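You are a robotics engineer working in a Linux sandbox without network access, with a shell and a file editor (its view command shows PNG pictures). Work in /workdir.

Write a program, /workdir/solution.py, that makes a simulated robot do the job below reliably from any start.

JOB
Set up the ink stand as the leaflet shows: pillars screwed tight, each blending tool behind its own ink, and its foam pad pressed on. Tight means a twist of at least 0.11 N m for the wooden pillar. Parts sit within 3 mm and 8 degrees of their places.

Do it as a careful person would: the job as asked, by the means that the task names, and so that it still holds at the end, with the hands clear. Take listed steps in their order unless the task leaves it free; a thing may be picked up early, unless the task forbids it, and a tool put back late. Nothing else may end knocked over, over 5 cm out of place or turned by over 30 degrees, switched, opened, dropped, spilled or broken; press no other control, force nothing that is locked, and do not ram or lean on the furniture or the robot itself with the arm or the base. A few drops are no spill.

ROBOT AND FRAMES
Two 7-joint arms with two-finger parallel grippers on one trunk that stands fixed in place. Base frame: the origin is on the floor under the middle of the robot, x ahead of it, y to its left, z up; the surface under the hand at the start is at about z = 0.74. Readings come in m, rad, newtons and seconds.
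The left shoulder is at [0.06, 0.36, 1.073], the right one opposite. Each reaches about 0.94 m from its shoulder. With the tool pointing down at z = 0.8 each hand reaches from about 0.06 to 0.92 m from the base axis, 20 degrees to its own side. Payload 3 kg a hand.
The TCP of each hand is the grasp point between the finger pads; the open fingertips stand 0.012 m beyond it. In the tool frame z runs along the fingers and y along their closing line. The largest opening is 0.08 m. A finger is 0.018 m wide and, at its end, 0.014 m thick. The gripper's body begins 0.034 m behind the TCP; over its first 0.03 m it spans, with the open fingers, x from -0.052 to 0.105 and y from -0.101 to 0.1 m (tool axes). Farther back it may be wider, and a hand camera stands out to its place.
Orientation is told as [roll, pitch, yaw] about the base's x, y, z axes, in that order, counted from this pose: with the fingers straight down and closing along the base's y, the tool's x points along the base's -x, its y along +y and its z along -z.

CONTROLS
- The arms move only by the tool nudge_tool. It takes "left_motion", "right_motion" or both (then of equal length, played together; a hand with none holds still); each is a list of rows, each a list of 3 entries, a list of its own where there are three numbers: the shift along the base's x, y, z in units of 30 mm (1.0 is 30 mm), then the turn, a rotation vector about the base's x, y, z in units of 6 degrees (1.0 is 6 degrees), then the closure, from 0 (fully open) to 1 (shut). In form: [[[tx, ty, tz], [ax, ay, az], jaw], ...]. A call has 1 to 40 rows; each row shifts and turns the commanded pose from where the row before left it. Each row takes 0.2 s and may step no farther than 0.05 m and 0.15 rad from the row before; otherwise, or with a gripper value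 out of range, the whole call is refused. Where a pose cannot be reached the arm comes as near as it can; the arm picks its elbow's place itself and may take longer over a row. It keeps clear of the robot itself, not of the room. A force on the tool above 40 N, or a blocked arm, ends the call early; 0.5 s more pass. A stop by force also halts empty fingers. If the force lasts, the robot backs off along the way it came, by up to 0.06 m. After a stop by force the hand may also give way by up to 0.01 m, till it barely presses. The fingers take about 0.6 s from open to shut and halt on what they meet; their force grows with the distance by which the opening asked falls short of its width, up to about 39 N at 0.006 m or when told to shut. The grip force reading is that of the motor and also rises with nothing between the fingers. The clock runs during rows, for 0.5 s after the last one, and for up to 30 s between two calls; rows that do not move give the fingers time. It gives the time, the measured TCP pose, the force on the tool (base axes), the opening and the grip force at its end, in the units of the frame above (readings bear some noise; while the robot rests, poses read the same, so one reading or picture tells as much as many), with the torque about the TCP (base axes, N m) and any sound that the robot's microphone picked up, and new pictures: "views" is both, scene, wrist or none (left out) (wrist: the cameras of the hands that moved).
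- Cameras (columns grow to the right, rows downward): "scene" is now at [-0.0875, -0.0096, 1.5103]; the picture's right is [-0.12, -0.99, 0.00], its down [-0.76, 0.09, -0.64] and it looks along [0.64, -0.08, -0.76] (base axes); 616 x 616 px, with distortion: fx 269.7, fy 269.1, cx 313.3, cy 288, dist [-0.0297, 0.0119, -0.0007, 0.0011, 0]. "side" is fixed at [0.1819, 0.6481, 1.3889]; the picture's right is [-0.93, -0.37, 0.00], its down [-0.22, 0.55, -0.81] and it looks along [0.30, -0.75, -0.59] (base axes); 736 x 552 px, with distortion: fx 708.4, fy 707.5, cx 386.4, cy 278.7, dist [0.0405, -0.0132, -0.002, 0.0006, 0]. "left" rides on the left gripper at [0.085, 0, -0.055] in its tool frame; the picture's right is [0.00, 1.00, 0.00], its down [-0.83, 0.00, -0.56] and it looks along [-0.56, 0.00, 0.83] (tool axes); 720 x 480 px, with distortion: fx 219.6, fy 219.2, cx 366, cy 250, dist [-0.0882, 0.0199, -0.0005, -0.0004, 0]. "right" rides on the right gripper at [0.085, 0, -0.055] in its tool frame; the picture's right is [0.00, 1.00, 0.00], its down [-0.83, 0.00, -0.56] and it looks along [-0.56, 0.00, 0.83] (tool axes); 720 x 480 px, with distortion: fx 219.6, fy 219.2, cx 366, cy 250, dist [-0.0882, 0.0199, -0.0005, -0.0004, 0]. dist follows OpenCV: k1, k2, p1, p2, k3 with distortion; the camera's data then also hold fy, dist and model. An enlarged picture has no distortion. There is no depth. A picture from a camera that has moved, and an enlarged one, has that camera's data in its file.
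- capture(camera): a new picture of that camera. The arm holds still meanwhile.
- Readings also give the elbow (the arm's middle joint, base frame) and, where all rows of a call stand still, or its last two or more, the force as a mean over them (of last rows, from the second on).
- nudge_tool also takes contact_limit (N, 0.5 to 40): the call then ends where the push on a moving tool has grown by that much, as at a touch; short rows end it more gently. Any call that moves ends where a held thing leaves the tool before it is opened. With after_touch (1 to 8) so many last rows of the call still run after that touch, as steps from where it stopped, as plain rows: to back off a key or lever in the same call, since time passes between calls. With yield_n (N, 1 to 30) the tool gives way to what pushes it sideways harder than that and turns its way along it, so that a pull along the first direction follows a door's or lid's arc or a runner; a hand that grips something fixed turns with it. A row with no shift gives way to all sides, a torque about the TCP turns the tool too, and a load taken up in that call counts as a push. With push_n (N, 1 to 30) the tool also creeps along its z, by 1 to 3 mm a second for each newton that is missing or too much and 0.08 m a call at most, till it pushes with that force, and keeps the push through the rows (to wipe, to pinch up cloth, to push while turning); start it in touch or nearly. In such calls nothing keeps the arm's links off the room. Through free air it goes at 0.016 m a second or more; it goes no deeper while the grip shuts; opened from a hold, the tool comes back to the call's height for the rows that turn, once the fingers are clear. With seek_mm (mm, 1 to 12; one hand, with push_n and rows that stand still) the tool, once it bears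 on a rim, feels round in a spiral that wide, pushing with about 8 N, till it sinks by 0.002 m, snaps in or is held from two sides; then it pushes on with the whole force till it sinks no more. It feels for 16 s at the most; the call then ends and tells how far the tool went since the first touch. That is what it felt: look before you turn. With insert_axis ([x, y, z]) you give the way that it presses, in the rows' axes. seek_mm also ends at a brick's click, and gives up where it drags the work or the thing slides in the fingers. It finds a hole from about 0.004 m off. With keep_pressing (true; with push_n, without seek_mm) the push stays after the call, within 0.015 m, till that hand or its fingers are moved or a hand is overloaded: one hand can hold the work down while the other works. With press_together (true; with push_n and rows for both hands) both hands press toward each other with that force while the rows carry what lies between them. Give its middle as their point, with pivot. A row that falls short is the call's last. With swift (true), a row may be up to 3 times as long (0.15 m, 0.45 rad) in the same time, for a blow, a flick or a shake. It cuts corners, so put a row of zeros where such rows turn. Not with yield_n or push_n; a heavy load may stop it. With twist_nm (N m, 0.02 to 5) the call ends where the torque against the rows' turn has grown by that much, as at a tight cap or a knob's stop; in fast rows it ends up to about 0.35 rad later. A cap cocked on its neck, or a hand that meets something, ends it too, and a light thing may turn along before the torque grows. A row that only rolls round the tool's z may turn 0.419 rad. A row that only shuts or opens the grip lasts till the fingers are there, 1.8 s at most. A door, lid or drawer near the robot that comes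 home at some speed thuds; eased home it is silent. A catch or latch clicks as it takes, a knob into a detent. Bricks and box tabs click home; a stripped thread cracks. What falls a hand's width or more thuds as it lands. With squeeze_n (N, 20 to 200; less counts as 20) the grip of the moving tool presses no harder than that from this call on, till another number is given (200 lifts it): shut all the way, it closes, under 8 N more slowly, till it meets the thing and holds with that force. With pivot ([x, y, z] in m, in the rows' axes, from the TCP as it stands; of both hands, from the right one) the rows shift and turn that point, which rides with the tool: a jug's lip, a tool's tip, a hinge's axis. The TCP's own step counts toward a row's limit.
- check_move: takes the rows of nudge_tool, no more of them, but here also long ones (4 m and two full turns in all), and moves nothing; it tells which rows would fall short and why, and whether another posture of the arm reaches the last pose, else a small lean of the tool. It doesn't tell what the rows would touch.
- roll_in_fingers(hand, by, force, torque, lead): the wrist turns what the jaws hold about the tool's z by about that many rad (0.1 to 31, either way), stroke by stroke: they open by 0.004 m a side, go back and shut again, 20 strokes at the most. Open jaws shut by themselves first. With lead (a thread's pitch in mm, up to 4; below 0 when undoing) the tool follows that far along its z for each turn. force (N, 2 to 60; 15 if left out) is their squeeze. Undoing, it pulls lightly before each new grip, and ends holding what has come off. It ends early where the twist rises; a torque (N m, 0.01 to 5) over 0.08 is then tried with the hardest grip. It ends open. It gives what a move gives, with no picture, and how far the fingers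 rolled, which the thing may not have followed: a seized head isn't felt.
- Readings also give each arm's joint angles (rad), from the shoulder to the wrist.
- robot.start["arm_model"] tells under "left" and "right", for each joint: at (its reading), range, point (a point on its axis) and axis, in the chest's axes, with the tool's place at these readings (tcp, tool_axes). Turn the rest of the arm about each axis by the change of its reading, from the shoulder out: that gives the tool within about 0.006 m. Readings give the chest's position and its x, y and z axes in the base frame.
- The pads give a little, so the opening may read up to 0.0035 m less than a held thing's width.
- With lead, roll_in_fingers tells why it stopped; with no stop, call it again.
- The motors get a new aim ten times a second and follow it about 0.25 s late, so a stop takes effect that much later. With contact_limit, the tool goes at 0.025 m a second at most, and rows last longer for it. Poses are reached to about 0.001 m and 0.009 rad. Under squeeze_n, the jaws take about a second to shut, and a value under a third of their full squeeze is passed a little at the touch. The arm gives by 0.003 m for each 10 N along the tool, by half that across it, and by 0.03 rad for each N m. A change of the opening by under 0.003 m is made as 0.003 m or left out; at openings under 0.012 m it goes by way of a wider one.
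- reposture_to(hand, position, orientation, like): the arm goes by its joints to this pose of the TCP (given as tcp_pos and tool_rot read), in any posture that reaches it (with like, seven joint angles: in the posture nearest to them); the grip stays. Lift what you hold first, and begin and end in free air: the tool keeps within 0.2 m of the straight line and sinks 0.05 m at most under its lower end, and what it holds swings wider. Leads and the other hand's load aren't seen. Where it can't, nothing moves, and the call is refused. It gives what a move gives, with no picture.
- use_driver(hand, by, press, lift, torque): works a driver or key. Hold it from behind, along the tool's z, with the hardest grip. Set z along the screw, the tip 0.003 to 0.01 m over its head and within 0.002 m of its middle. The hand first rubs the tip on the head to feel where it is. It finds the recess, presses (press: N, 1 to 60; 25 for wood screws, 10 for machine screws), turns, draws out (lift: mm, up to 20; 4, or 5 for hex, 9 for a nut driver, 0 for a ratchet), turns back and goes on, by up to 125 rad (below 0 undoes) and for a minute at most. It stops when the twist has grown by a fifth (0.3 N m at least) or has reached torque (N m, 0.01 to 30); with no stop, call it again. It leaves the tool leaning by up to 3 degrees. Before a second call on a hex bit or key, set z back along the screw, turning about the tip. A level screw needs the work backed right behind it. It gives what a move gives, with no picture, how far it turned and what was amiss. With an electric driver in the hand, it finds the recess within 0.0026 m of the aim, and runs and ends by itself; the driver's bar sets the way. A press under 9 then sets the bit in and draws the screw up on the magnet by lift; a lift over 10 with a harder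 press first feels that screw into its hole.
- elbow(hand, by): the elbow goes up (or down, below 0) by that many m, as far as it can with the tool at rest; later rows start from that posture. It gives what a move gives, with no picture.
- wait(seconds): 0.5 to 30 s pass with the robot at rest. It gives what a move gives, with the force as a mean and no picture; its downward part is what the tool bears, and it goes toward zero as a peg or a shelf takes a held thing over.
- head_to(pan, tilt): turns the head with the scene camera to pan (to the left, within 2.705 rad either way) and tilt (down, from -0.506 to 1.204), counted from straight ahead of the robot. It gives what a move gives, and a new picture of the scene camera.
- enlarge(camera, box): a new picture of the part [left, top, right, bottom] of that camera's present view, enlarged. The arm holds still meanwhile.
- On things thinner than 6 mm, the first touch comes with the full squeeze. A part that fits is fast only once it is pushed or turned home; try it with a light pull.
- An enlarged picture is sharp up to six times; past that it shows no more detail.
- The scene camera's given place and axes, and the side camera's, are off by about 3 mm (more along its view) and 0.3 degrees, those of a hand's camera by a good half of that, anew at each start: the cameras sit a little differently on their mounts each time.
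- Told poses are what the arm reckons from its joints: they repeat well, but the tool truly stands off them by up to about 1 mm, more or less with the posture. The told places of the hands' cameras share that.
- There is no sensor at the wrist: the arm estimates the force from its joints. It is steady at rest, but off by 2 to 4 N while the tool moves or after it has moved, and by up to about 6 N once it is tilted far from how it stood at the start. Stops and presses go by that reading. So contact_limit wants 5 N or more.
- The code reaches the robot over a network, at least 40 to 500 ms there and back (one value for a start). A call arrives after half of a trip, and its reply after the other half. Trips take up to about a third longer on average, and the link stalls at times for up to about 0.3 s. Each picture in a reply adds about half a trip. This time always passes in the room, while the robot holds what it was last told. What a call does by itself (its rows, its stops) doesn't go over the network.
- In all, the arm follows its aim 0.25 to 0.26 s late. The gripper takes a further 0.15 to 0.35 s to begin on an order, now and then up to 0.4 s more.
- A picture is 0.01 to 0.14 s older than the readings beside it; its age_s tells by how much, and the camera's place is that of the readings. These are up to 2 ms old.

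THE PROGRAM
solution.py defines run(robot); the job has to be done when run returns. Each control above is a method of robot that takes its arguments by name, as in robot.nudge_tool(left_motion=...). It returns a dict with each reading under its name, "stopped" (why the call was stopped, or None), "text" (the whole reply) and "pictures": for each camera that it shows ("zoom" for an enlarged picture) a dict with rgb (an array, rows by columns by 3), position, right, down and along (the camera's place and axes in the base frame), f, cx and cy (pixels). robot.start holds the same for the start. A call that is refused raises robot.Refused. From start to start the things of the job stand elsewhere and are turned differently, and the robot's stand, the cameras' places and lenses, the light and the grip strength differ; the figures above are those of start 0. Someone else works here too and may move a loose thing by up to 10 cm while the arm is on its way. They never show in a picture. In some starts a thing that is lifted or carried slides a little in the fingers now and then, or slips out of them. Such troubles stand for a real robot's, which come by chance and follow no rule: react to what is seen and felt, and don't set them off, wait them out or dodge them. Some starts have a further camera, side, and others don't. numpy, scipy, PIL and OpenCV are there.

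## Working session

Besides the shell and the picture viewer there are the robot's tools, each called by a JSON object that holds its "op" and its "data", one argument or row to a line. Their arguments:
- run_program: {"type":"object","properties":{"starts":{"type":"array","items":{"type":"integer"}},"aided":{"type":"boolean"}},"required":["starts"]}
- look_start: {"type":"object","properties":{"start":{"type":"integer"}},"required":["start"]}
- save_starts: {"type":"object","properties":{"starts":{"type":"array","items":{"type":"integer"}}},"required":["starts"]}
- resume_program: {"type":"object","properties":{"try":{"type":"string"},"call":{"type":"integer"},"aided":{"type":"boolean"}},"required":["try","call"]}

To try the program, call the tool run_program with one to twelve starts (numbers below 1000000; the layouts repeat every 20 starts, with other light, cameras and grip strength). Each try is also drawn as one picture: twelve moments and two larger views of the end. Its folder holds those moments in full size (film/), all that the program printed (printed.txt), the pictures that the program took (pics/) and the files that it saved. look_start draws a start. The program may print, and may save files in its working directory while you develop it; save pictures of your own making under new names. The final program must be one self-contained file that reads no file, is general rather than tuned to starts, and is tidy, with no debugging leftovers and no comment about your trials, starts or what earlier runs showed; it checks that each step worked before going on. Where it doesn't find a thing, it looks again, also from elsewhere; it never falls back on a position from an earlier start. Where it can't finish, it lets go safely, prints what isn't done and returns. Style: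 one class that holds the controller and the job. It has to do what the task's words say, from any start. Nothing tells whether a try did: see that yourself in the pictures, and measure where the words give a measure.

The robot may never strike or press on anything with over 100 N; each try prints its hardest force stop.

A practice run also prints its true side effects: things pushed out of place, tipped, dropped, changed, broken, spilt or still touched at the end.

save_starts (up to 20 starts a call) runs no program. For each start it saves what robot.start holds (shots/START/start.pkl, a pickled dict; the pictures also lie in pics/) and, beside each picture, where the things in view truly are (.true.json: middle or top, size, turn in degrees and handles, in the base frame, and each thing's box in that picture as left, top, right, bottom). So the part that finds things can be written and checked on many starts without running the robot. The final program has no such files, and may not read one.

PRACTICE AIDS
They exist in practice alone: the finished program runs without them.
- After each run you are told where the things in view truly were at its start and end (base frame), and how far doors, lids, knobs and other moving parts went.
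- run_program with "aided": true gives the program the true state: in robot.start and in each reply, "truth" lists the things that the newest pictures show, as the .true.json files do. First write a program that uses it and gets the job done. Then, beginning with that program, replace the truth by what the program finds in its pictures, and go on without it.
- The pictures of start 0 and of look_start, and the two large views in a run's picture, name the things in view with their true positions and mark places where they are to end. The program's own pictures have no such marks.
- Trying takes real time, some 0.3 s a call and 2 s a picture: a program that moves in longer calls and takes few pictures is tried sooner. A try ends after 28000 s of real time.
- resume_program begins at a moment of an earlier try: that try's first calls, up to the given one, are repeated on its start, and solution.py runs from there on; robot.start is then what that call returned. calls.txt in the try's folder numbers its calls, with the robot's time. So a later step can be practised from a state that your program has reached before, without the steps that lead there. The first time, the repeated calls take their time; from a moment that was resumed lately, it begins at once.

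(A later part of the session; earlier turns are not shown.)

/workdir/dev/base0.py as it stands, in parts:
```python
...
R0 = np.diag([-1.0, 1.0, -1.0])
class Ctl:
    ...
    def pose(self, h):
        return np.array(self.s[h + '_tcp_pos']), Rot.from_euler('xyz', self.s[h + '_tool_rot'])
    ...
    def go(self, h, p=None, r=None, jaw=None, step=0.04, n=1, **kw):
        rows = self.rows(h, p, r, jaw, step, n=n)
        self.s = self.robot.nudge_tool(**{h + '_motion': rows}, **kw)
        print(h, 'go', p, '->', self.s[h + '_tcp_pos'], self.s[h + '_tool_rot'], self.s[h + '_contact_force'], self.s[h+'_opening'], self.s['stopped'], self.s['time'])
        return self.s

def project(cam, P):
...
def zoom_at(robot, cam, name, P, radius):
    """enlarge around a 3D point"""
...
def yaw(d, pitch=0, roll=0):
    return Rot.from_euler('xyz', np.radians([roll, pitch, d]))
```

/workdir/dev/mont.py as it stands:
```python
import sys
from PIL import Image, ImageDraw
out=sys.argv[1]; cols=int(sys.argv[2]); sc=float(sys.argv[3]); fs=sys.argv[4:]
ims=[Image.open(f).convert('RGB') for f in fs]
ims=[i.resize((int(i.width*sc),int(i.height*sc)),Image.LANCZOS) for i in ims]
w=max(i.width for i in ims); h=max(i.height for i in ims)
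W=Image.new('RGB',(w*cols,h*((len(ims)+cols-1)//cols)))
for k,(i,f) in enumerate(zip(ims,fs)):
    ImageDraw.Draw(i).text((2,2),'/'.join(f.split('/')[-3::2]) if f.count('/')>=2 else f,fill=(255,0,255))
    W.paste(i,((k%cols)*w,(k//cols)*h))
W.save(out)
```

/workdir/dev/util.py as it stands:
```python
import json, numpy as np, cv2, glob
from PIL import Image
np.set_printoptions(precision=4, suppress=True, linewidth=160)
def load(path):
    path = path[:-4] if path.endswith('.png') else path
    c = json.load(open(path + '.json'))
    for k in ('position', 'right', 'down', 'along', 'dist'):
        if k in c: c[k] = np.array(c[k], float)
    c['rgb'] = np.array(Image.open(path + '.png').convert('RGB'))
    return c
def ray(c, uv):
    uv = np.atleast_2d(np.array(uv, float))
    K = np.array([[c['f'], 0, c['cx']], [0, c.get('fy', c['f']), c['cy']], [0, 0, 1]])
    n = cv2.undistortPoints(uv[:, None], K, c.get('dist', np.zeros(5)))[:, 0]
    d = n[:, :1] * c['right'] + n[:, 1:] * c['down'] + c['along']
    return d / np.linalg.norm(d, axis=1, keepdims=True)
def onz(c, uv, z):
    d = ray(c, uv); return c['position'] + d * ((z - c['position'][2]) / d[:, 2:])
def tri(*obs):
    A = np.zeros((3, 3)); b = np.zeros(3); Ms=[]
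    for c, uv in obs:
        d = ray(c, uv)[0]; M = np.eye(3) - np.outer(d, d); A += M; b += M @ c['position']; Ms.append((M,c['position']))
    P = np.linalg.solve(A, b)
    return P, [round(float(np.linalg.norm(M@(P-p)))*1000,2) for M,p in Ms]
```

```bash
cd /workdir; sed "s/'truth'.*//" runs/004_start3/printed.txt | cut -c1-700 | head -20; python3 dev/mont.py pics/m.png 2 1.0 runs/004_start3/pics/*zoom.png; ls runs/004_start3/pics/*zoom.png
```

```text
right go [ 0.45 -0.05  1.05] -> [0.4494, -0.0501, 1.0501] [0.0, -0.003, -0.002] [1.6, -0.8, 1.3] 0.0318 None 1.4
left go [0.45       0.20100505 1.0712132 ] -> [0.4495, 0.201, 1.0713] [0.004, -0.785, -1.572] [1.1, 0.0, -1.4] 0.08 None 4.6
left go [0.45       0.10100505 1.0712132 ] -> [0.4508, 0.1015, 1.0706] [-0.002, -0.783, -1.567] [0.8, 2.3, -1.4] 0.08 None 5.8
mount left [ 0.0853 -0.0015 -0.0539] [-0.5639  0.0016  0.8258] [ 9.0e-04  1.0e+00 -1.4e-03]
right go [ 0.45 -0.05  1.05] -> [0.4499, -0.0499, 1.0497] [-0.003, 0.0, 1.575] [-0.1, 0.4, 0.5] 0.0318 None 9.1
mount right [ 0.0856  0.0001 -0.055 ] [-5.610e-01  2.000e-04  8.278e-01] [-1.e-04  1.e+00 -2.e-04]
right go [ 0.45 -0.05  1.05] -> [0.4504, -0.0501, 1.0502] [0.0, 0.002, 0.782] [-0.4, -0.8, 0.5] 0.0558 None 11.2
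mount right [ 0.0856 -0.0002 -0.0548] [-5.627e-01  7.000e-04  8.267e-01] [ 1.1e-03  1.0e+00 -1.0e-04]
right go [ 0.45 -0.05  1.05] -> [0.449, -0.0496, 1.0505] [0.002, 0.002, 1.578] [-0.6, -1.3, 1.0] 0.0 None 13.2
mount right [ 0.0858  0.0005 -0.0548] [-5.615e-01 -6.000e-04  8.275e-01] [3.e-04 1.e+00 1.e-03]
taken ['stopped', 'text', 'taken', 
{'stopped': None, 'text': 'right hand would fall short: row 1 (row 1: the arm is stretched; short by 0.57 m and 0.0 rad; no clear posture reaches the last pose from here)', 'right hand would fall short': 'row 1 (row 1: the arm is stretched; short by 0.57 m and 0.0 rad; no clear posture reaches the last pose from here)', 
{'stopped': None, 'text': 'every row is in reach', 'every row is in reach': '', 
{'stopped': None, 'text': 'every row is in reach', 'every row is in reach': '', 
time: 14.7
left_tcp_pos: [0.4507, 0.1016, 1.0707]
left_tool_rot: [0.0, -0.785, -1.567]
left_contact_force: [-0.3, 1.3, -1.0]
left_mean force: [-0.42, 1.32, -0.99]
left_wrist_torque: [-0.24, -0.15, -0.05]
runs/004_start3/pics/005_zoom.png
runs/004_start3/pics/006_zoom.png
runs/004_start3/pics/008_zoom.png
runs/004_start3/pics/009_zoom.png
runs/004_start3/pics/012_zoom.png
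runs/004_start3/pics/014_zoom.png
```

View /workdir/pics/m.png

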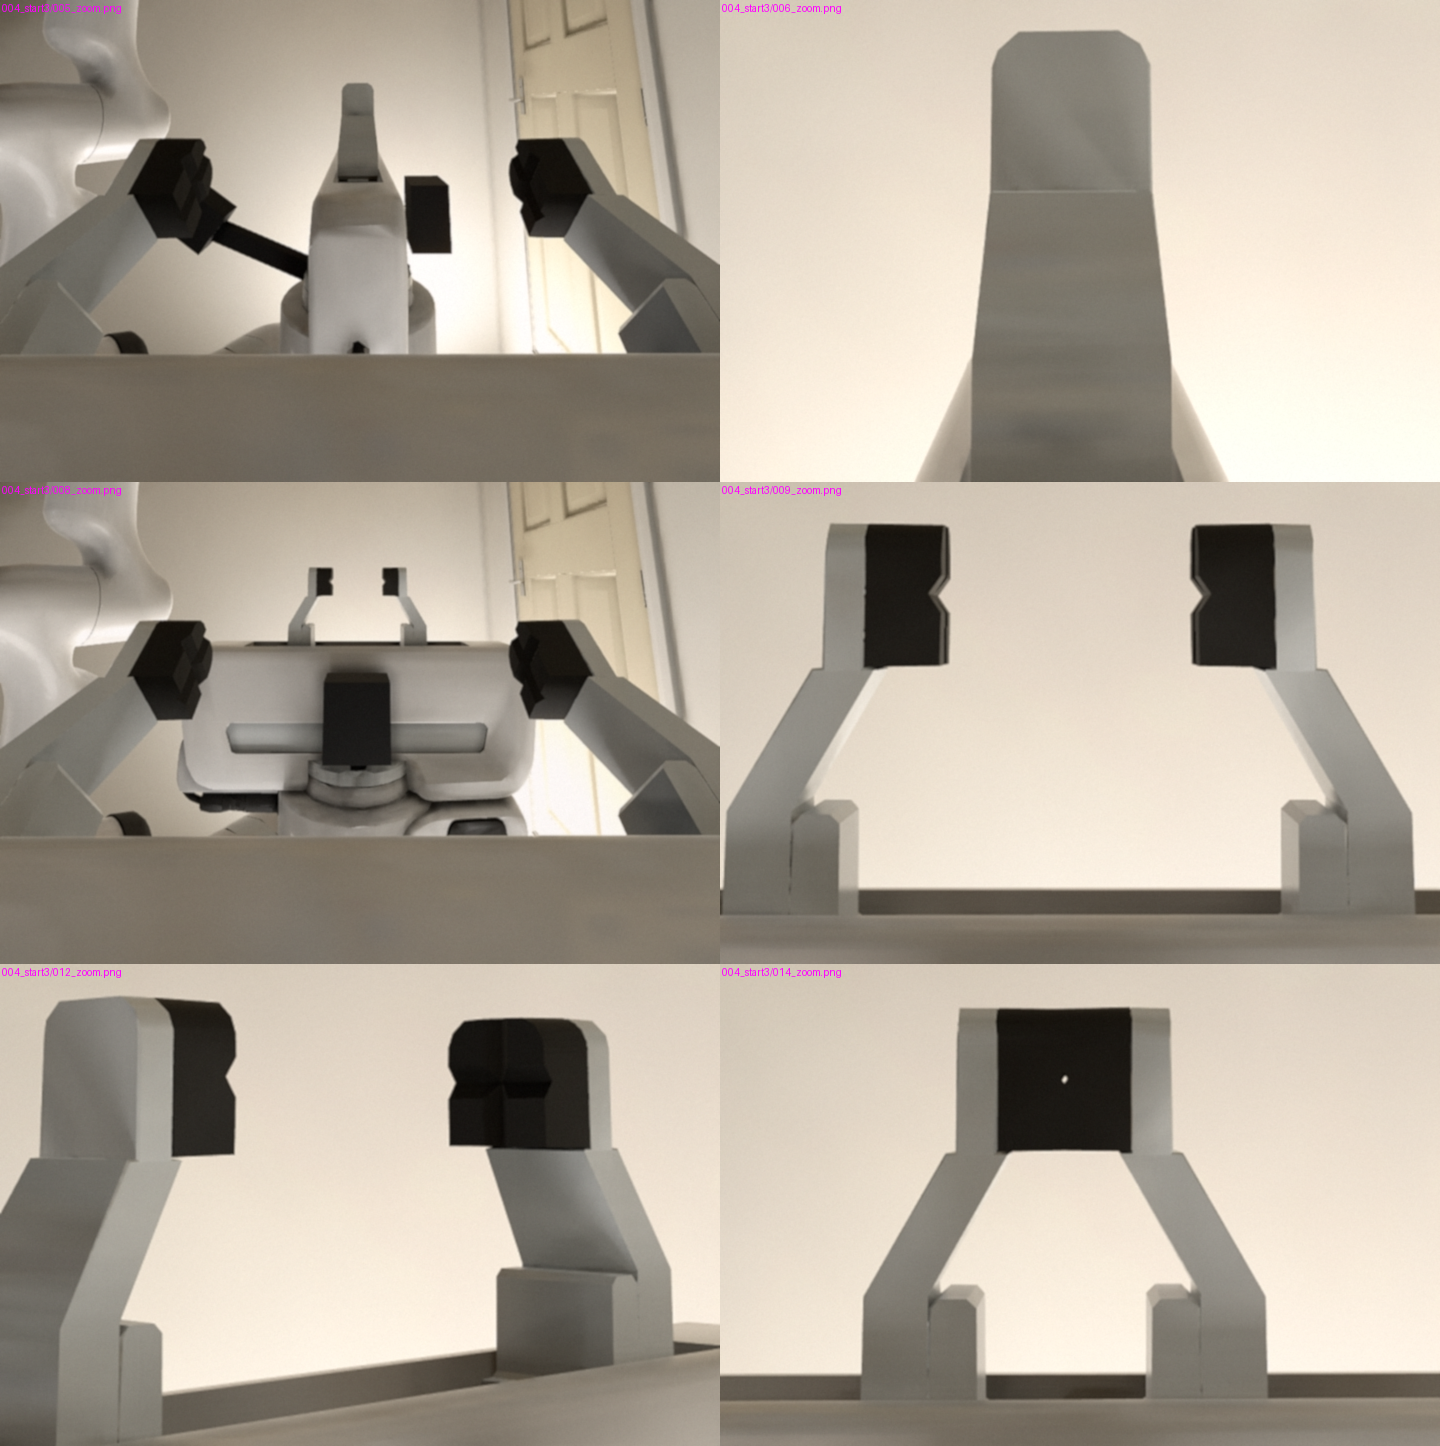

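```bash
cd /workdir; cat > /tmp/a.py <<'EOF'
import sys; sys.path.insert(0,'dev')
from util import *
L=lambda n: load(f'runs/004_start3/pics/{n:03d}_zoom')
def ony(c,uv,y):
    d=ray(c,uv); return c['position']+d*((y-c['position'][1])/d[:,1:2])
a=L(5); P=np.array([0.4494,-0.0501,1.0501])
print('box near face',ony(a,[(410,176),(441,176),(448,185),(452,253),(412,253)],-0.03)-P)
print('box far face',ony(a,[(405,176),(441,176)],-0.07)-P)
print('tip',ony(a,[(358,83)],-0.02)-P)
print('cam',ony(a,[(236,207),(199,253),(213,190),(178,237)],-0.035)-P)
print('body',ony(a,[(312,210),(403,210),(310,340),(408,340),(325,192),(392,192)],0.045)-P)
print('wrist',ony(a,[(281,320),(435,320),(300,279)],-0.05)-P)
b=L(8)
print('box',ony(b,[(323,683-482),(390,683-482),(322,765-482),(391,765-482)],0.002)-P)
print('body',ony(b,[(183,690-482),(535,690-482),(215,645-482),(510,645-482),(200,790-482)],-0.025)-P)
c=L(9)
print('finger',ony(c,[(827-720,524-482),(948-720,524-482),(948-720,663-482),(823-720,668-482),(810-720,669-482),(727-720,810-482),(724-720,912-482),(858-720,805-482),(930-720,594-482)],-0.041)-P)
L=lambda n: load(f'runs/003_start3/pics/{n:03d}_zoom')
a,c=L(3),L(7)
print('pocket corner',tri((a,(626,191)),(c,(381,915-482))),tri((a,(659,68)),(c,(438,915-482))),tri((a,(401,192)),(c,(387,608-482))),tri((a,(406,69)),(c,(473,608-482))))
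print('pocket corner',tri((a,(92,192)),(c,(381,915-482))),tri((a,(57,69)),(c,(438,915-482))),tri((a,(315,192)),(c,(387,608-482))))
print(c['position'],c['along'],c['right'],a['position'])
EOF
python3 /tmp/a.py; cat runs/003_start3/calls.txt | head -8; grep go runs/003_start3/printed.txt | head -4;  cat runs/003_start3/pics/005_right.json
```

```text
box near face [[0.0284 0.0201 0.0373]
 [0.0458 0.0201 0.0373]
 [0.0496 0.0201 0.0421]
 [0.0503 0.0201 0.0772]
 [0.0285 0.0201 0.0772]]
box far face [[ 0.0301 -0.0199  0.044 ]
 [ 0.0539 -0.0199  0.044 ]]
tip [[-0.001   0.0301 -0.014 ]]
cam [[-0.07    0.0151  0.0549]
 [-0.089   0.0151  0.0788]
 [-0.0836  0.0151  0.0458]
 [-0.1014  0.0151  0.0706]]
body [[-0.0179  0.0951  0.0368]
 [ 0.0161  0.0951  0.0368]
 [-0.0176  0.0951  0.0797]
 [ 0.017   0.0951  0.0798]
 [-0.0131  0.0951  0.0305]
 [ 0.0121  0.0951  0.0305]]
wrist [[-0.045   0.0001  0.1192]
 [ 0.0434  0.0001  0.1193]
 [-0.0347  0.0001  0.0979]]
box [[-0.0177  0.0521  0.0431]
 [ 0.0145  0.0521  0.0431]
 [-0.0175  0.0521  0.0788]
 [ 0.0145  0.0521  0.0789]]
body [[-0.0961  0.0251  0.0527]
 [ 0.0956  0.0251  0.0529]
 [-0.0803  0.0251  0.0293]
 [ 0.0836  0.0251  0.0294]
 [-0.0831  0.0251  0.1015]]
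finger [[-0.0316  0.0091 -0.0143]
 [-0.0165  0.0091 -0.0143]
 [-0.0163  0.0091  0.0027]
 [-0.0316  0.0091  0.0033]
 [-0.0332  0.0091  0.0034]
 [-0.0428  0.0091  0.0201]
 [-0.0428  0.0091  0.032 ]
 [-0.027   0.0091  0.0196]
 [-0.0186  0.0091 -0.0057]]
pocket corner (array([0.5138, 0.0842, 0.8494]), [0.12, 0.12]) (array([0.4926, 0.0858, 0.8455]), [0.08, 0.08]) (array([0.5208, 0.0211, 0.9574]), [2.04, 2.04]) (array([0.5173, 0.0211, 0.9573]), [2.02, 2.02])
pocket corner (array([0.5224, 0.0219, 0.9834]), [2.48, 2.48]) (array([0.5231, 0.0218, 0.9834]), [2.44, 2.44]) (array([0.5179, 0.0138, 0.9108]), [1.29, 1.29])
[0.5197 0.0242 0.9789] [ 0.0005  0.5618 -0.8273] [-1.      0.0014  0.0004] [0.5245 0.0196 0.9787]
1 2.8 s nudge_tool
2 4.3 s nudge_tool
3 4.5 s enlarge
4 4.6 s enlarge
5 7.7 s nudge_tool
6 7.8 s enlarge
7 10.9 s nudge_tool
8 11.1 s enlarge
left go [0.45, 0.5, 1.1] -> [0.4511, 0.499, 1.0999] [0.001, 0.0, 0.0] [-0.2, -0.6, -0.1] 0.08 None 2.8
right go [0.61  0.02  0.924] -> [0.6103, 0.0198, 0.924] [-0.002, 0.0, 0.002] [-1.0, -1.8, 1.0] 0.08 None 4.3
right go [0.52  0.11  0.924] -> [0.52, 0.1101, 0.9238] [0.0, 0.0, 1.567] [1.0, -0.6, -1.2] 0.08 None 7.7
right go [ 0.555 -0.105  0.819] -> [0.5546, -0.1051, 0.8199] [0.0, -0.001, -0.002] [0.1, -1.0, 1.1] 0.08 None 10.9
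{"position": [0.5195, 0.0244, 0.979], "right": [-1.0, 0.0033, 0.0006], "down": [0.0031, 0.8271, 0.5621], "along": [0.0014, 0.5621, -0.8271], "f": 219.6, "cx": 366.0, "cy": 250.0, "fy": 219.2, "dist": [-0.0882, 0.0199, -0.0005, -0.0004, 0], "model": "radial", "age_s": 0.017}
```

```bash
cd /workdir; cat dev/base0.py > solution.py; cat >> solution.py <<'EOF'
def brief(s, h='right'):
    print('   ', {k: v for k, v in s.items() if not k.startswith(('left' if h == 'right' else 'right', 'chest', 'head', 'text', 'pictures', 'truth')) and 'elbow' not in k})
def run(robot):
    c = Ctl(robot)
    c.go('left', [0.50, 0.12, 0.86], yaw(-90, -15))
    lcam = robot.capture(camera='left')['pictures']['left']
    pil = np.array([0.655, -0.28, 0.812])
    c.go('right', pil + [0, 0, 0.06], yaw(90), jaw=0.45)
    print('precision test')
    for k in range(3):
        c.s = robot.nudge_tool(right_motion=[[[0,0,0],[0,0,0],0.45]]); print(c.s['right_tcp_pos'], c.s['right_tool_rot'])
    for k in range(5): c.go('right', pil + [0, 0, 0.06], yaw(90))
    for k in range(6):
        c.s = robot.nudge_tool(right_motion=[[[0.01,0,0],[0,0,0.02],0.45]]); print(c.s['right_tcp_pos'], c.s['right_tool_rot'])
    for k in range(6):
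        c.s = robot.nudge_tool(right_motion=[[[0,0,-0.1],[0,0,0],0.45]]); print(c.s['right_tcp_pos'], c.s['right_tool_rot'])
    c.go('right', pil + [0, 0, -0.008], yaw(90), step=0.015)
    c.go('right', pil + [0, 0, -0.008], yaw(90))
    c.go('right', jaw=1); brief(c.s)
    stud = np.array([0.555, -0.108, 0.780])
    c.go('right', pil + [0, 0, 0.06], yaw(90))
    s = c.go('right', stud + [0, 0, 0.054 + 0.025], yaw(90), views='wrist')
    zoom_at(robot, s['pictures']['right'], 'right', stud + [0, 0, 0.045], 0.045)
    c.go('right', stud + [0, 0, 0.054 + 0.003], yaw(90), step=0.01)
    c.go('right', stud + [0, 0, 0.054 + 0.003], yaw(90))
    zoom_at(robot, lcam, 'left', stud, 0.03)
    c.go('right', stud + [0, 0, 0.054 - 0.008], yaw(90), step=0.001, contact_limit=6); brief(c.s)
    zoom_at(robot, lcam, 'left', stud, 0.03)
    c.s = robot.nudge_tool(right_motion=[[[0,0,0],[0,0,0],1]] * 5, push_n=8, seek_mm=3); brief(c.s)
    zoom_at(robot, lcam, 'left', stud, 0.03)
    for k in range(4):
        c.s = robot.roll_in_fingers(hand='right', by=25, torque=0.16, lead=1.0); brief(c.s)
        zoom_at(robot, lcam, 'left', stud, 0.03)
    c.jaw['right'] = 0.45
    c.go('right', c.pose('right')[0] + [0, 0, 0.06], views='wrist')
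EOF
```

```text
(no output)
```

{"op": "run_program", "data": {
  "starts": [3],
  "aided": true
}}

```text
start 3: the program ran to its end; ended at 173 s after 45 calls; force stops 0; side effects: none; picture: runs/005_start3/film.png
truly, at the start (base frame, m): five hole rail middle [0.655, 0.02, 0.764], turned -90.0 degrees; brown ink cube middle [0.409, 0.081, 0.76], turned 151.0 degrees; brown blending tool middle [0.59, 0.275, 0.793], turned -90.0 degrees; brown foam pad middle [0.505, 0.29, 0.755], turned -90.0 degrees; blue ink cube middle [0.381, 0.006, 0.755], turned -84.0 degrees; blue blending tool middle [0.65, 0.25, 0.793], turned -90.0 degrees; blue foam pad middle [0.435, 0.32, 0.755], turned -90.0 degrees; green ink cube middle [0.384, -0.145, 0.757], turned 52.0 degrees; green blending tool middle [0.65, 0.3, 0.793], turned -90.0 degrees; green foam pad middle [0.514, 0.359, 0.755], turned 73.0 degrees; red ink cube middle [0.676, -0.341, 0.76], turned 54.0 degrees; red blending tool middle [0.59, 0.325, 0.793], turned -90.0 degrees; red foam pad middle [0.426, 0.272, 0.755], turned -15.0 degrees; yellow ink cube middle [0.558, -0.319, 0.76], turned -147.0 degrees; yellow blending tool middle [0.65, 0.35, 0.793], turned -90.0 degrees; yellow foam pad middle [0.505, 0.23, 0.755], turned -90.0 degrees
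truly, at the end (base frame, m): five hole rail middle [0.655, 0.02, 0.764], turned -90.0 degrees; brown ink cube middle [0.409, 0.081, 0.76], turned 151.0 degrees; brown blending tool middle [0.59, 0.275, 0.793], turned -90.0 degrees; brown foam pad middle [0.505, 0.29, 0.755], turned -90.0 degrees; blue ink cube middle [0.38, 0.006, 0.755], turned -85.0 degrees; blue blending tool middle [0.65, 0.25, 0.793], turned -90.0 degrees; blue foam pad middle [0.435, 0.32, 0.755], turned -90.0 degrees; green ink cube middle [0.384, -0.146, 0.757], turned 52.0 degrees; green blending tool middle [0.65, 0.3, 0.793], turned -90.0 degrees; green foam pad middle [0.514, 0.359, 0.755], turned 73.0 degrees; red ink cube middle [0.676, -0.341, 0.76], turned 54.0 degrees; red blending tool middle [0.59, 0.325, 0.793], turned -90.0 degrees; red foam pad middle [0.426, 0.272, 0.755], turned -15.0 degrees; yellow ink cube middle [0.558, -0.319, 0.76], turned -147.0 degrees; yellow blending tool middle [0.65, 0.35, 0.793], turned -90.0 degrees; yellow foam pad middle [0.505, 0.23, 0.755], turned -90.0 degrees
-0.1084, 0.8254], 'right_tool_rot': [-0.002, -0.002, 1.561], 'right_contact_force': [-0.3, 0.8, 0.2], 'right_mean force': [-0.96, -0.76, 8.21], 'right_wrist_torque': [0.07, -0.11, 0.16], 'right_opening': 0.024, 'right_finger_force': 33.0, 'right_joint angles': [0.236, 0.44, 0.223, 2.196, -0.187, 0.52, -0.962], "right joints allow a turn about the tool's z of": [3.84, -3.142], 'the right tool went since the first touch': [-0.0007, -0.0002, 0.0], 'stopped in row 5 (right hand)': 'it sank and bears again, or is held from two sides; the commanded pose is now the measured one'}
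    {'stopped': None, 'time': 110.9, 'right_tcp_pos': [0.5556, -0.1077, 0.8209], 'right_tool_rot': [-0.004, 0.007, -1.941], 'right_contact_force': [-0.3, -0.3, 0.5], 'right_mean force': [-0.58, -0.48, 0.72], 'right_wrist_torque': [0.13, -0.2, -0.08], 'right_opening': 0.038, 'right_finger_force': 0.1, 'right_joint angles': [1.018, 0.515, -0.52, 2.173, 0.492, 0.564, 2.07], 'fingers rolled': 19.199, 'strokes': 7}
    {'stopped': 'the twist at the wrist rose to the torque asked for', 'time': 146.6, 'right_tcp_pos': [0.556, -0.1078, 0.8195], 'right_tool_rot': [0.011, -0.003, -0.449], 'right_contact_force': [-0.2, -0.2, 0.7], 'right_mean force': [-0.33, -0.1, 0.64], 'right_wrist_torque': [0.24, -0.06, 0.13], 'right_opening': 0.038, 'right_finger_force': 0.0, 'right_joint angles': [0.648, 0.45, -0.168, 2.197, 0.159, 0.496, 0.806], 'fingers rolled': 5.445, 'strokes': 4}
    {'stopped': 'the twist at the wrist rose to the torque asked for', 'time': 159.2, 'right_tcp_pos': [0.5559, -0.1078, 0.8196], 'right_tool_rot': [0.006, -0.004, -0.504], 'right_contact_force': [-0.6, -0.7, 1.2], 'right_mean force': [-0.59, -0.63, 1.13], 'right_wrist_torque': [0.42, -0.31, 0.08], 'right_opening': 0.038, 'right_finger_force': 0.1, 'right_joint angles': [0.66, 0.45, -0.178, 2.196, 0.162, 0.499, 0.862], 'fingers rolled': 0.035, 'strokes': 2}
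    {'stopped': 'the twist at the wrist rose to the torque asked for', 'time': 171.4, 'right_tcp_pos': [0.5555, -0.1075, 0.8197], 'right_tool_rot': [0.002, -0.005, -0.541], 'right_contact_force': [-0.5, -1.0, 0.8], 'right_mean force': [-0.58, -0.97, 0.8], 'right_wrist_torque': [0.31, 0.01, 0.16], 'right_opening': 0.038, 'right_finger_force': 0.1, 'right_joint angles': [0.668, 0.45, -0.185, 2.194, 0.161, 0.504, 0.902], 'fingers rolled': 0.035, 'strokes': 2}
right go [ 0.5555 -0.1075  0.8797] -> [0.5552, -0.1077, 0.8795] [0.002, -0.005, -0.541] [0.6, -1.0, 0.1] 0.044 None 172.5
```

```bash
cd /workdir; sed "s/right_//g" runs/005_start3/printed.txt | cut -c1-620 | head -36; python3 dev/mont.py pics/m.png 3 0.7 runs/005_start3/pics/*zoom.png
```

```text
left go [0.5, 0.12, 0.86] -> [0.4998, 0.1202, 0.8601] [-0.002, -0.26, -1.571] [-0.3, 1.8, -0.1] 0.08 None 3.0
right go [ 0.655 -0.28   0.872] -> [0.6554, -0.2804, 0.8726] [0.0, 0.002, 1.573] [-0.4, -0.2, 0.8] 0.044 None 6.1
precision test
[0.6552, -0.2807, 0.8724] [0.0, 0.002, 1.567]
[0.6552, -0.2807, 0.8725] [0.0, 0.002, 1.567]
[0.6552, -0.2807, 0.8724] [0.0, 0.002, 1.567]
right go [ 0.655 -0.28   0.872] -> [0.6546, -0.2802, 0.8726] [0.0, 0.002, 1.576] [0.1, -0.9, 1.1] 0.044 None 9.2
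right go [ 0.655 -0.28   0.872] -> [0.6545, -0.2796, 0.8708] [0.0, -0.003, 1.571] [0.8, -1.3, 1.7] 0.044 None 10.0
right go [ 0.655 -0.28   0.872] -> [0.6556, -0.2799, 0.8721] [0.0, -0.003, 1.571] [0.4, -0.9, 0.5] 0.044 None 10.8
right go [ 0.655 -0.28   0.872] -> [0.6547, -0.2797, 0.8724] [0.0, 0.005, 1.571] [0.4, -0.8, 0.9] 0.044 None 11.5
right go [ 0.655 -0.28   0.872] -> [0.6555, -0.2806, 0.8725] [0.0, -0.003, 1.571] [0.5, -1.0, 0.9] 0.044 None 12.3
[0.6554, -0.2807, 0.8724] [0.0, -0.003, 1.571]
[0.6555, -0.2807, 0.8725] [0.0, -0.003, 1.571]
[0.6555, -0.2807, 0.8724] [0.0, -0.003, 1.571]
[0.6567, -0.2808, 0.8724] [0.0, -0.003, 1.579]
[0.6566, -0.2809, 0.8724] [0.0, -0.003, 1.579]
[0.6566, -0.2808, 0.8724] [0.0, -0.003, 1.579]
[0.6567, -0.2806, 0.8692] [0.0, -0.003, 1.579]
[0.6567, -0.2807, 0.8658] [0.0, -0.003, 1.579]
[0.6569, -0.2807, 0.8637] [0.0, -0.003, 1.579]
[0.6569, -0.2807, 0.8604] [0.0, -0.003, 1.579]
[0.6565, -0.2807, 0.857] [0.0, -0.003, 1.579]
[0.6568, -0.2807, 0.8541] [0.0, -0.003, 1.579]
right go [ 0.655 -0.28   0.804] -> [0.6554, -0.2802, 0.8049] [0.0, -0.003, 1.571] [-0.4, -0.2, 1.0] 0.044 None 23.3
right go [ 0.655 -0.28   0.804] -> [0.6544, -0.2798, 0.8032] [0.0, 0.006, 1.571] [0.8, -0.3, 0.3] 0.044 None 24.1
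right go None -> [0.6545, -0.2798, 0.8033] [0.0, 0.006, 1.571] [0.8, -0.3, 0.3] 0.024 None 25.4
    {'stopped': None, 'time': 25.4, 'tcp_pos': [0.6545, -0.2798, 0.8033], 'tool_rot': [0.0, 0.006, 1.571], 'contact_force': [0.8, -0.3, 0.3], 'mean force': [0.78, -0.31, 0.27], 'wrist_torque': [0.14, -0.09, 0.05], 'opening': 0.024, 'finger_force': 33.0, 'joint angles': [0.007, 0.576, 0.126, 2.016, -0.14, 0.559, -1.342], "right joints allow a turn about the tool's z of": [4.189, -2.793]}
right go [ 0.655 -0.28   0.872] -> [0.6546, -0.2799, 0.8715] [0.004, -0.001, 1.571] [-0.4, -0.2, -0.8] 0.024 None 26.4
right go [ 0.555 -0.108  0.859] -> [0.5557, -0.1072, 0.8594] [0.002, -0.001, 1.571] [-0.4, -0.9, 0.8] 0.024 None 27.9
right go [ 0.555 -0.108  0.837] -> [0.5554, -0.1085, 0.8373] [-0.007, -0.004, 1.571] [0.7, 0.0, 0.3] 0.024 None 29.3
right go [ 0.555 -0.108  0.837] -> [0.5543, -0.1085, 0.8371] [0.002, 0.005, 1.571] [1.1, -0.6, 0.4] 0.024 None 30.1
right go [ 0.555 -0.108  0.826] -> [0.5557, -0.1081, 0.8256] [-0.004, 0.0, 1.572] [-0.9, 0.7, 0.3] 0.024 None 33.1
    {'stopped': None, 'time': 33.1, 'tcp_pos': [0.5557, -0.1081, 0.8256], 'tool_rot': [-0.004, 0.0, 1.572], 'contact_force': [-0.9, 0.7, 0.3], 'wrist_torque': [0.2, -0.28, 0.0], 'opening': 0.024, 'finger_force': 32.6, 'joint angles': [0.241, 0.44, 0.216, 2.194, -0.19, 0.52, -0.969], "right joints allow a turn about the tool's z of": [3.84, -3.142]}
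    {'stopped': 'stopped in row 5 (right hand): it sank and bears again, or is held from two sides; the commanded pose is now the measured one', 'time': 45.2, 'tcp_pos': [0.5551, -0.1084, 0.8254], 'tool_rot': [-0.002, -0.002, 1.561], 'contact_force': [-0.3, 0.8, 0.2], 'mean force': [-0.96, -0.76, 8.21], 'wrist_torque': [0.07, -0.11, 0.16], 'opening': 0.024, 'finger_force': 33.0, 'joint angles': [0.236, 0.44, 0.223, 2.196, -0.187, 0.52, -0.962], "right joints allow a turn about the tool's z of": [3.84, -3.142], 'the right tool went since the first touch': [-0.0007, -0.0002, 0.0], 'stopped in row 5 (right hand)': '
    {'stopped': None, 'time': 110.9, 'tcp_pos': [0.5556, -0.1077, 0.8209], 'tool_rot': [-0.004, 0.007, -1.941], 'contact_force': [-0.3, -0.3, 0.5], 'mean force': [-0.58, -0.48, 0.72], 'wrist_torque': [0.13, -0.2, -0.08], 'opening': 0.038, 'finger_force': 0.1, 'joint angles': [1.018, 0.515, -0.52, 2.173, 0.492, 0.564, 2.07], 'fingers rolled': 19.199, 'strokes': 7}
    {'stopped': 'the twist at the wrist rose to the torque asked for', 'time': 146.6, 'tcp_pos': [0.556, -0.1078, 0.8195], 'tool_rot': [0.011, -0.003, -0.449], 'contact_force': [-0.2, -0.2, 0.7], 'mean force': [-0.33, -0.1, 0.64], 'wrist_torque': [0.24, -0.06, 0.13], 'opening': 0.038, 'finger_force': 0.0, 'joint angles': [0.648, 0.45, -0.168, 2.197, 0.159, 0.496, 0.806], 'fingers rolled': 5.445, 'strokes': 4}
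```

View /workdir/pics/m.png

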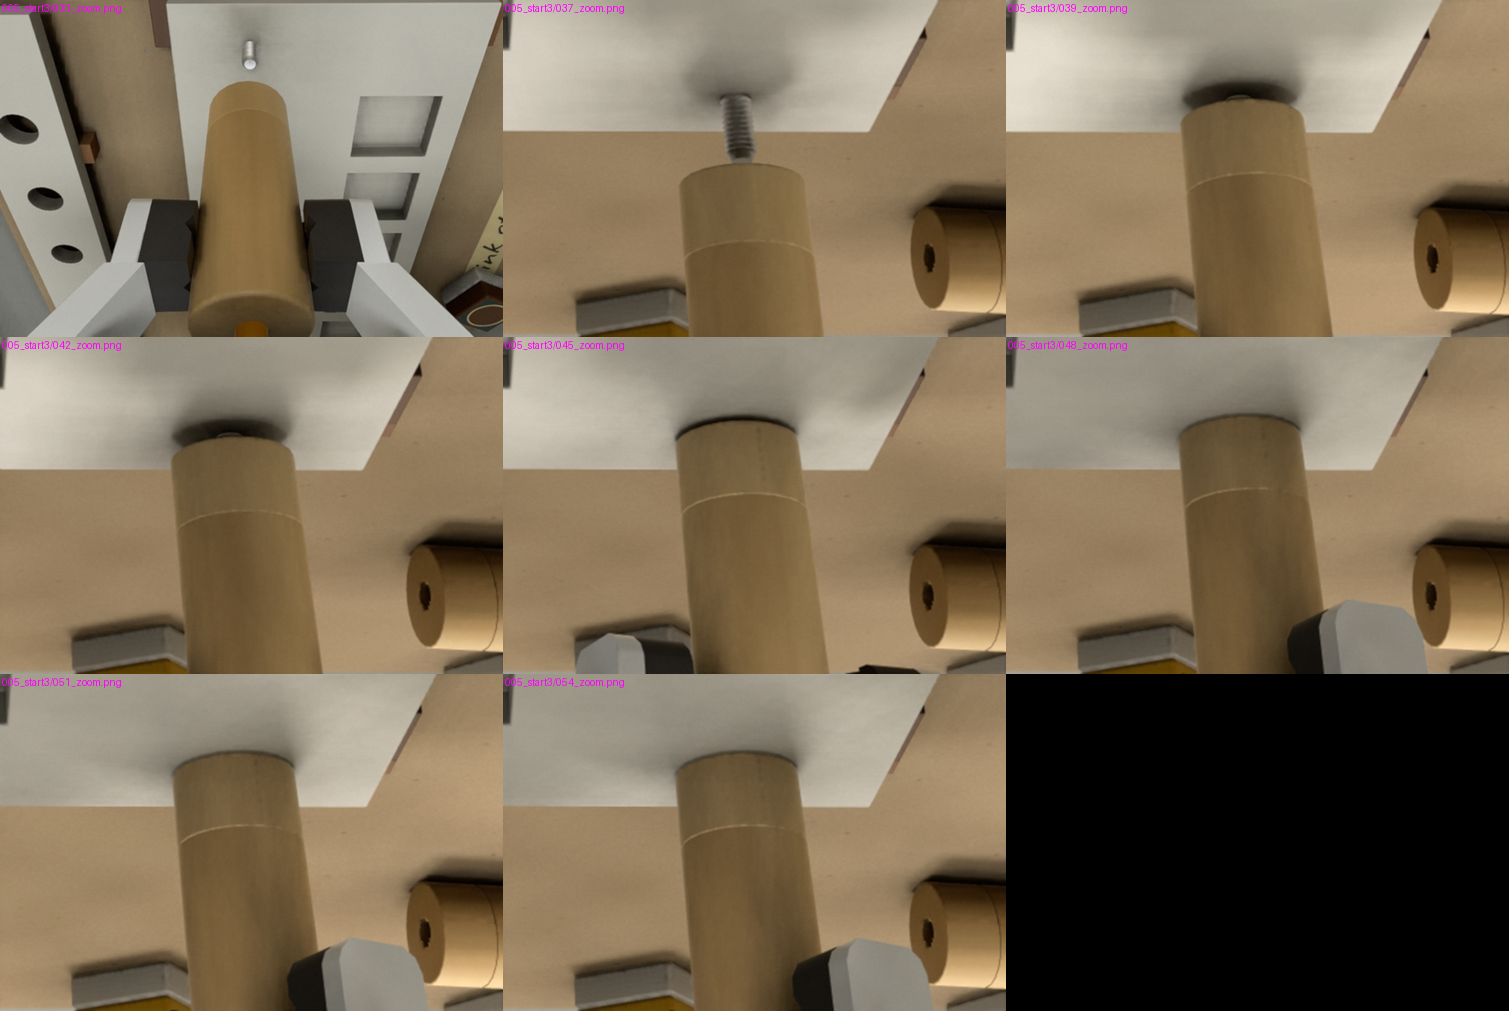

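```bash
cd /workdir
cat dev/base0.py > solution.py; cat >> solution.py <<'EOF'
import json
def lean(yawdeg, pitchdeg):
    return Rot.from_euler('z', np.radians(yawdeg)) * Rot.from_euler('y', np.radians(pitchdeg))
def run(robot):
    c = Ctl(robot)
    T = {t['name']: t for t in robot.start['truth']}
    json.dump(T, open('truth.json', 'w'))
    rail = np.array(T['five hole rail']['centre']); plate = rail + [-0.13, 0, 0.004]
    log = {}
    def zoomP(cam, name, pts, tag):
        uv = project(cam, pts); lo, hi = uv.min(0), uv.max(0); H, W = cam['rgb'].shape[:2]
        box = [int(max(0, lo[0])), int(max(0, lo[1])), int(min(W, hi[0])), int(min(H, hi[1]))]
        p = robot.enlarge(camera=name, box=box)['pictures']['zoom']
        log[tag] = dict(p, hand=name, reading={k: v for k, v in c.s.items() if k.startswith(name)})
    def boxpts(P, h):
        return np.array([np.array(P) + np.array(h) * [i, j, k] for i in (-1, 1) for j in (-1, 1) for k in (-1, 1)])
    def camnow(h):
        p, r = c.pose(h); R = r.as_matrix() @ R0
        return dict(robot.start['pictures'][h], position=p + R @ [0.085, 0, -0.055], right=R @ [0, 1, 0], down=R @ [-0.8273, 0, -0.5618], along=R @ [-0.5618, 0, 0.8273])
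    def go(h, p, r, jaw=None):
        rows = c.rows(h, p, r, jaw); rows = rows + [[[0, 0, 0], [0, 0, 0], rows[-1][2]]] * 2
        c.s = robot.nudge_tool(**{h + '_motion': rows})
        if c.s['stopped'] or np.linalg.norm(c.pose(h)[0] - p) > 0.003: print('short', h, p, c.pose(h)[0], c.s['stopped'])
    def camgo(h, campos, r):
        go(h, np.array(campos) - r.as_matrix() @ R0 @ [0.085, 0, -0.055], r)
    park = {'left': [0.42, 0.52, 1.08], 'right': [0.42, -0.52, 1.08]}
    for h in park: go(h, park[h], yaw(0))
    cam = robot.head_to(pan=0.0, tilt=0.85)['pictures']['scene']; log['scene'] = cam
    zoomP(cam, 'scene', boxpts([0.58, 0, 0.76], [0.3, 0.5, 0]), 'table')
    zoomP(cam, 'scene', boxpts(plate + [0.3, 0, 0.1], [0.1, 0.28, 0.1]), 'leaflet')
    for h, sg in (('right', 1), ('left', -1)):
        for k, (off, y, p) in enumerate([([-0.06, 0, 0.2], 0, 0), ([0, -0.11 * sg, 0.19], 90 * sg, 0), ([0.03, -0.03 * sg, 0.2], 130 * sg, 10), ([-0.01, 0, 0.17], 45 * sg, 25)]):
            camgo(h, plate + off, lean(y, p))
            zoomP(camnow(h), h, boxpts(plate, [0.07, 0.155, 0]), f'cal_{h}_{k}')
        for k, off in enumerate([[0, -0.2 * sg, 0.33], [0.0, -0.33 * sg, 0.30]]):
            camgo(h, plate + off, lean(0, 18))
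            zoomP(camnow(h), h, boxpts(plate + [0.01, off[1], -0.018], [0.2, 0.26, 0]), f'over_{h}_{k}')
        names = [n for n in T if ('cube' in n) == (h == 'right') and 'rail' not in n]
        rng = np.random.default_rng(int(robot.start['left_tcp_pos'][0] * 1e4))
        if h == 'left': names = list(rng.permutation([n for n in names if 'pad' in n])[:2]) + list(rng.permutation([n for n in names if 'tool' in n])[:2])
        else:
            zoomP(camnow(h), h, boxpts(plate + [0.115, -0.31, 0], [0.07, 0.13, 0.03]), 'pillars_0')
            go(h, plate + [0.07, -0.29, 0.13], yaw(0))
            zoomP(camnow(h), h, boxpts(plate + [0.115, -0.31, 0], [0.06, 0.12, 0.03]), 'pillars_1')
            names = list(rng.permutation(names)[:3])
        for n in names:
            P = np.array(T[n]['centre'])
            if 'tool' in n: P = P + [0, 0, 0.026]
            r = yaw((T[n]['yaw'] + 45) % 90 - 45 if h == 'right' else (-90 if 'tool' in n else 0))
            go(h, [P[0], P[1], max(0.85, P[2] + 0.05)], r)
            zoomP(camnow(h), h, boxpts(P, [0.03, 0.03, 0.015]), n)
        p = c.pose(h)[0]; go(h, p + [0, 0, 0.1], None)
        go(h, park[h], yaw(0))
    for v in log.values(): v['rgb'] = cv2.imencode('.png', v['rgb'])[1]
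    pickle.dump(log, open('log.pkl', 'wb'))
EOF
df -h . | tail -1
```

```text
/dev/vda        252G  1.6G   80G   2% /
```

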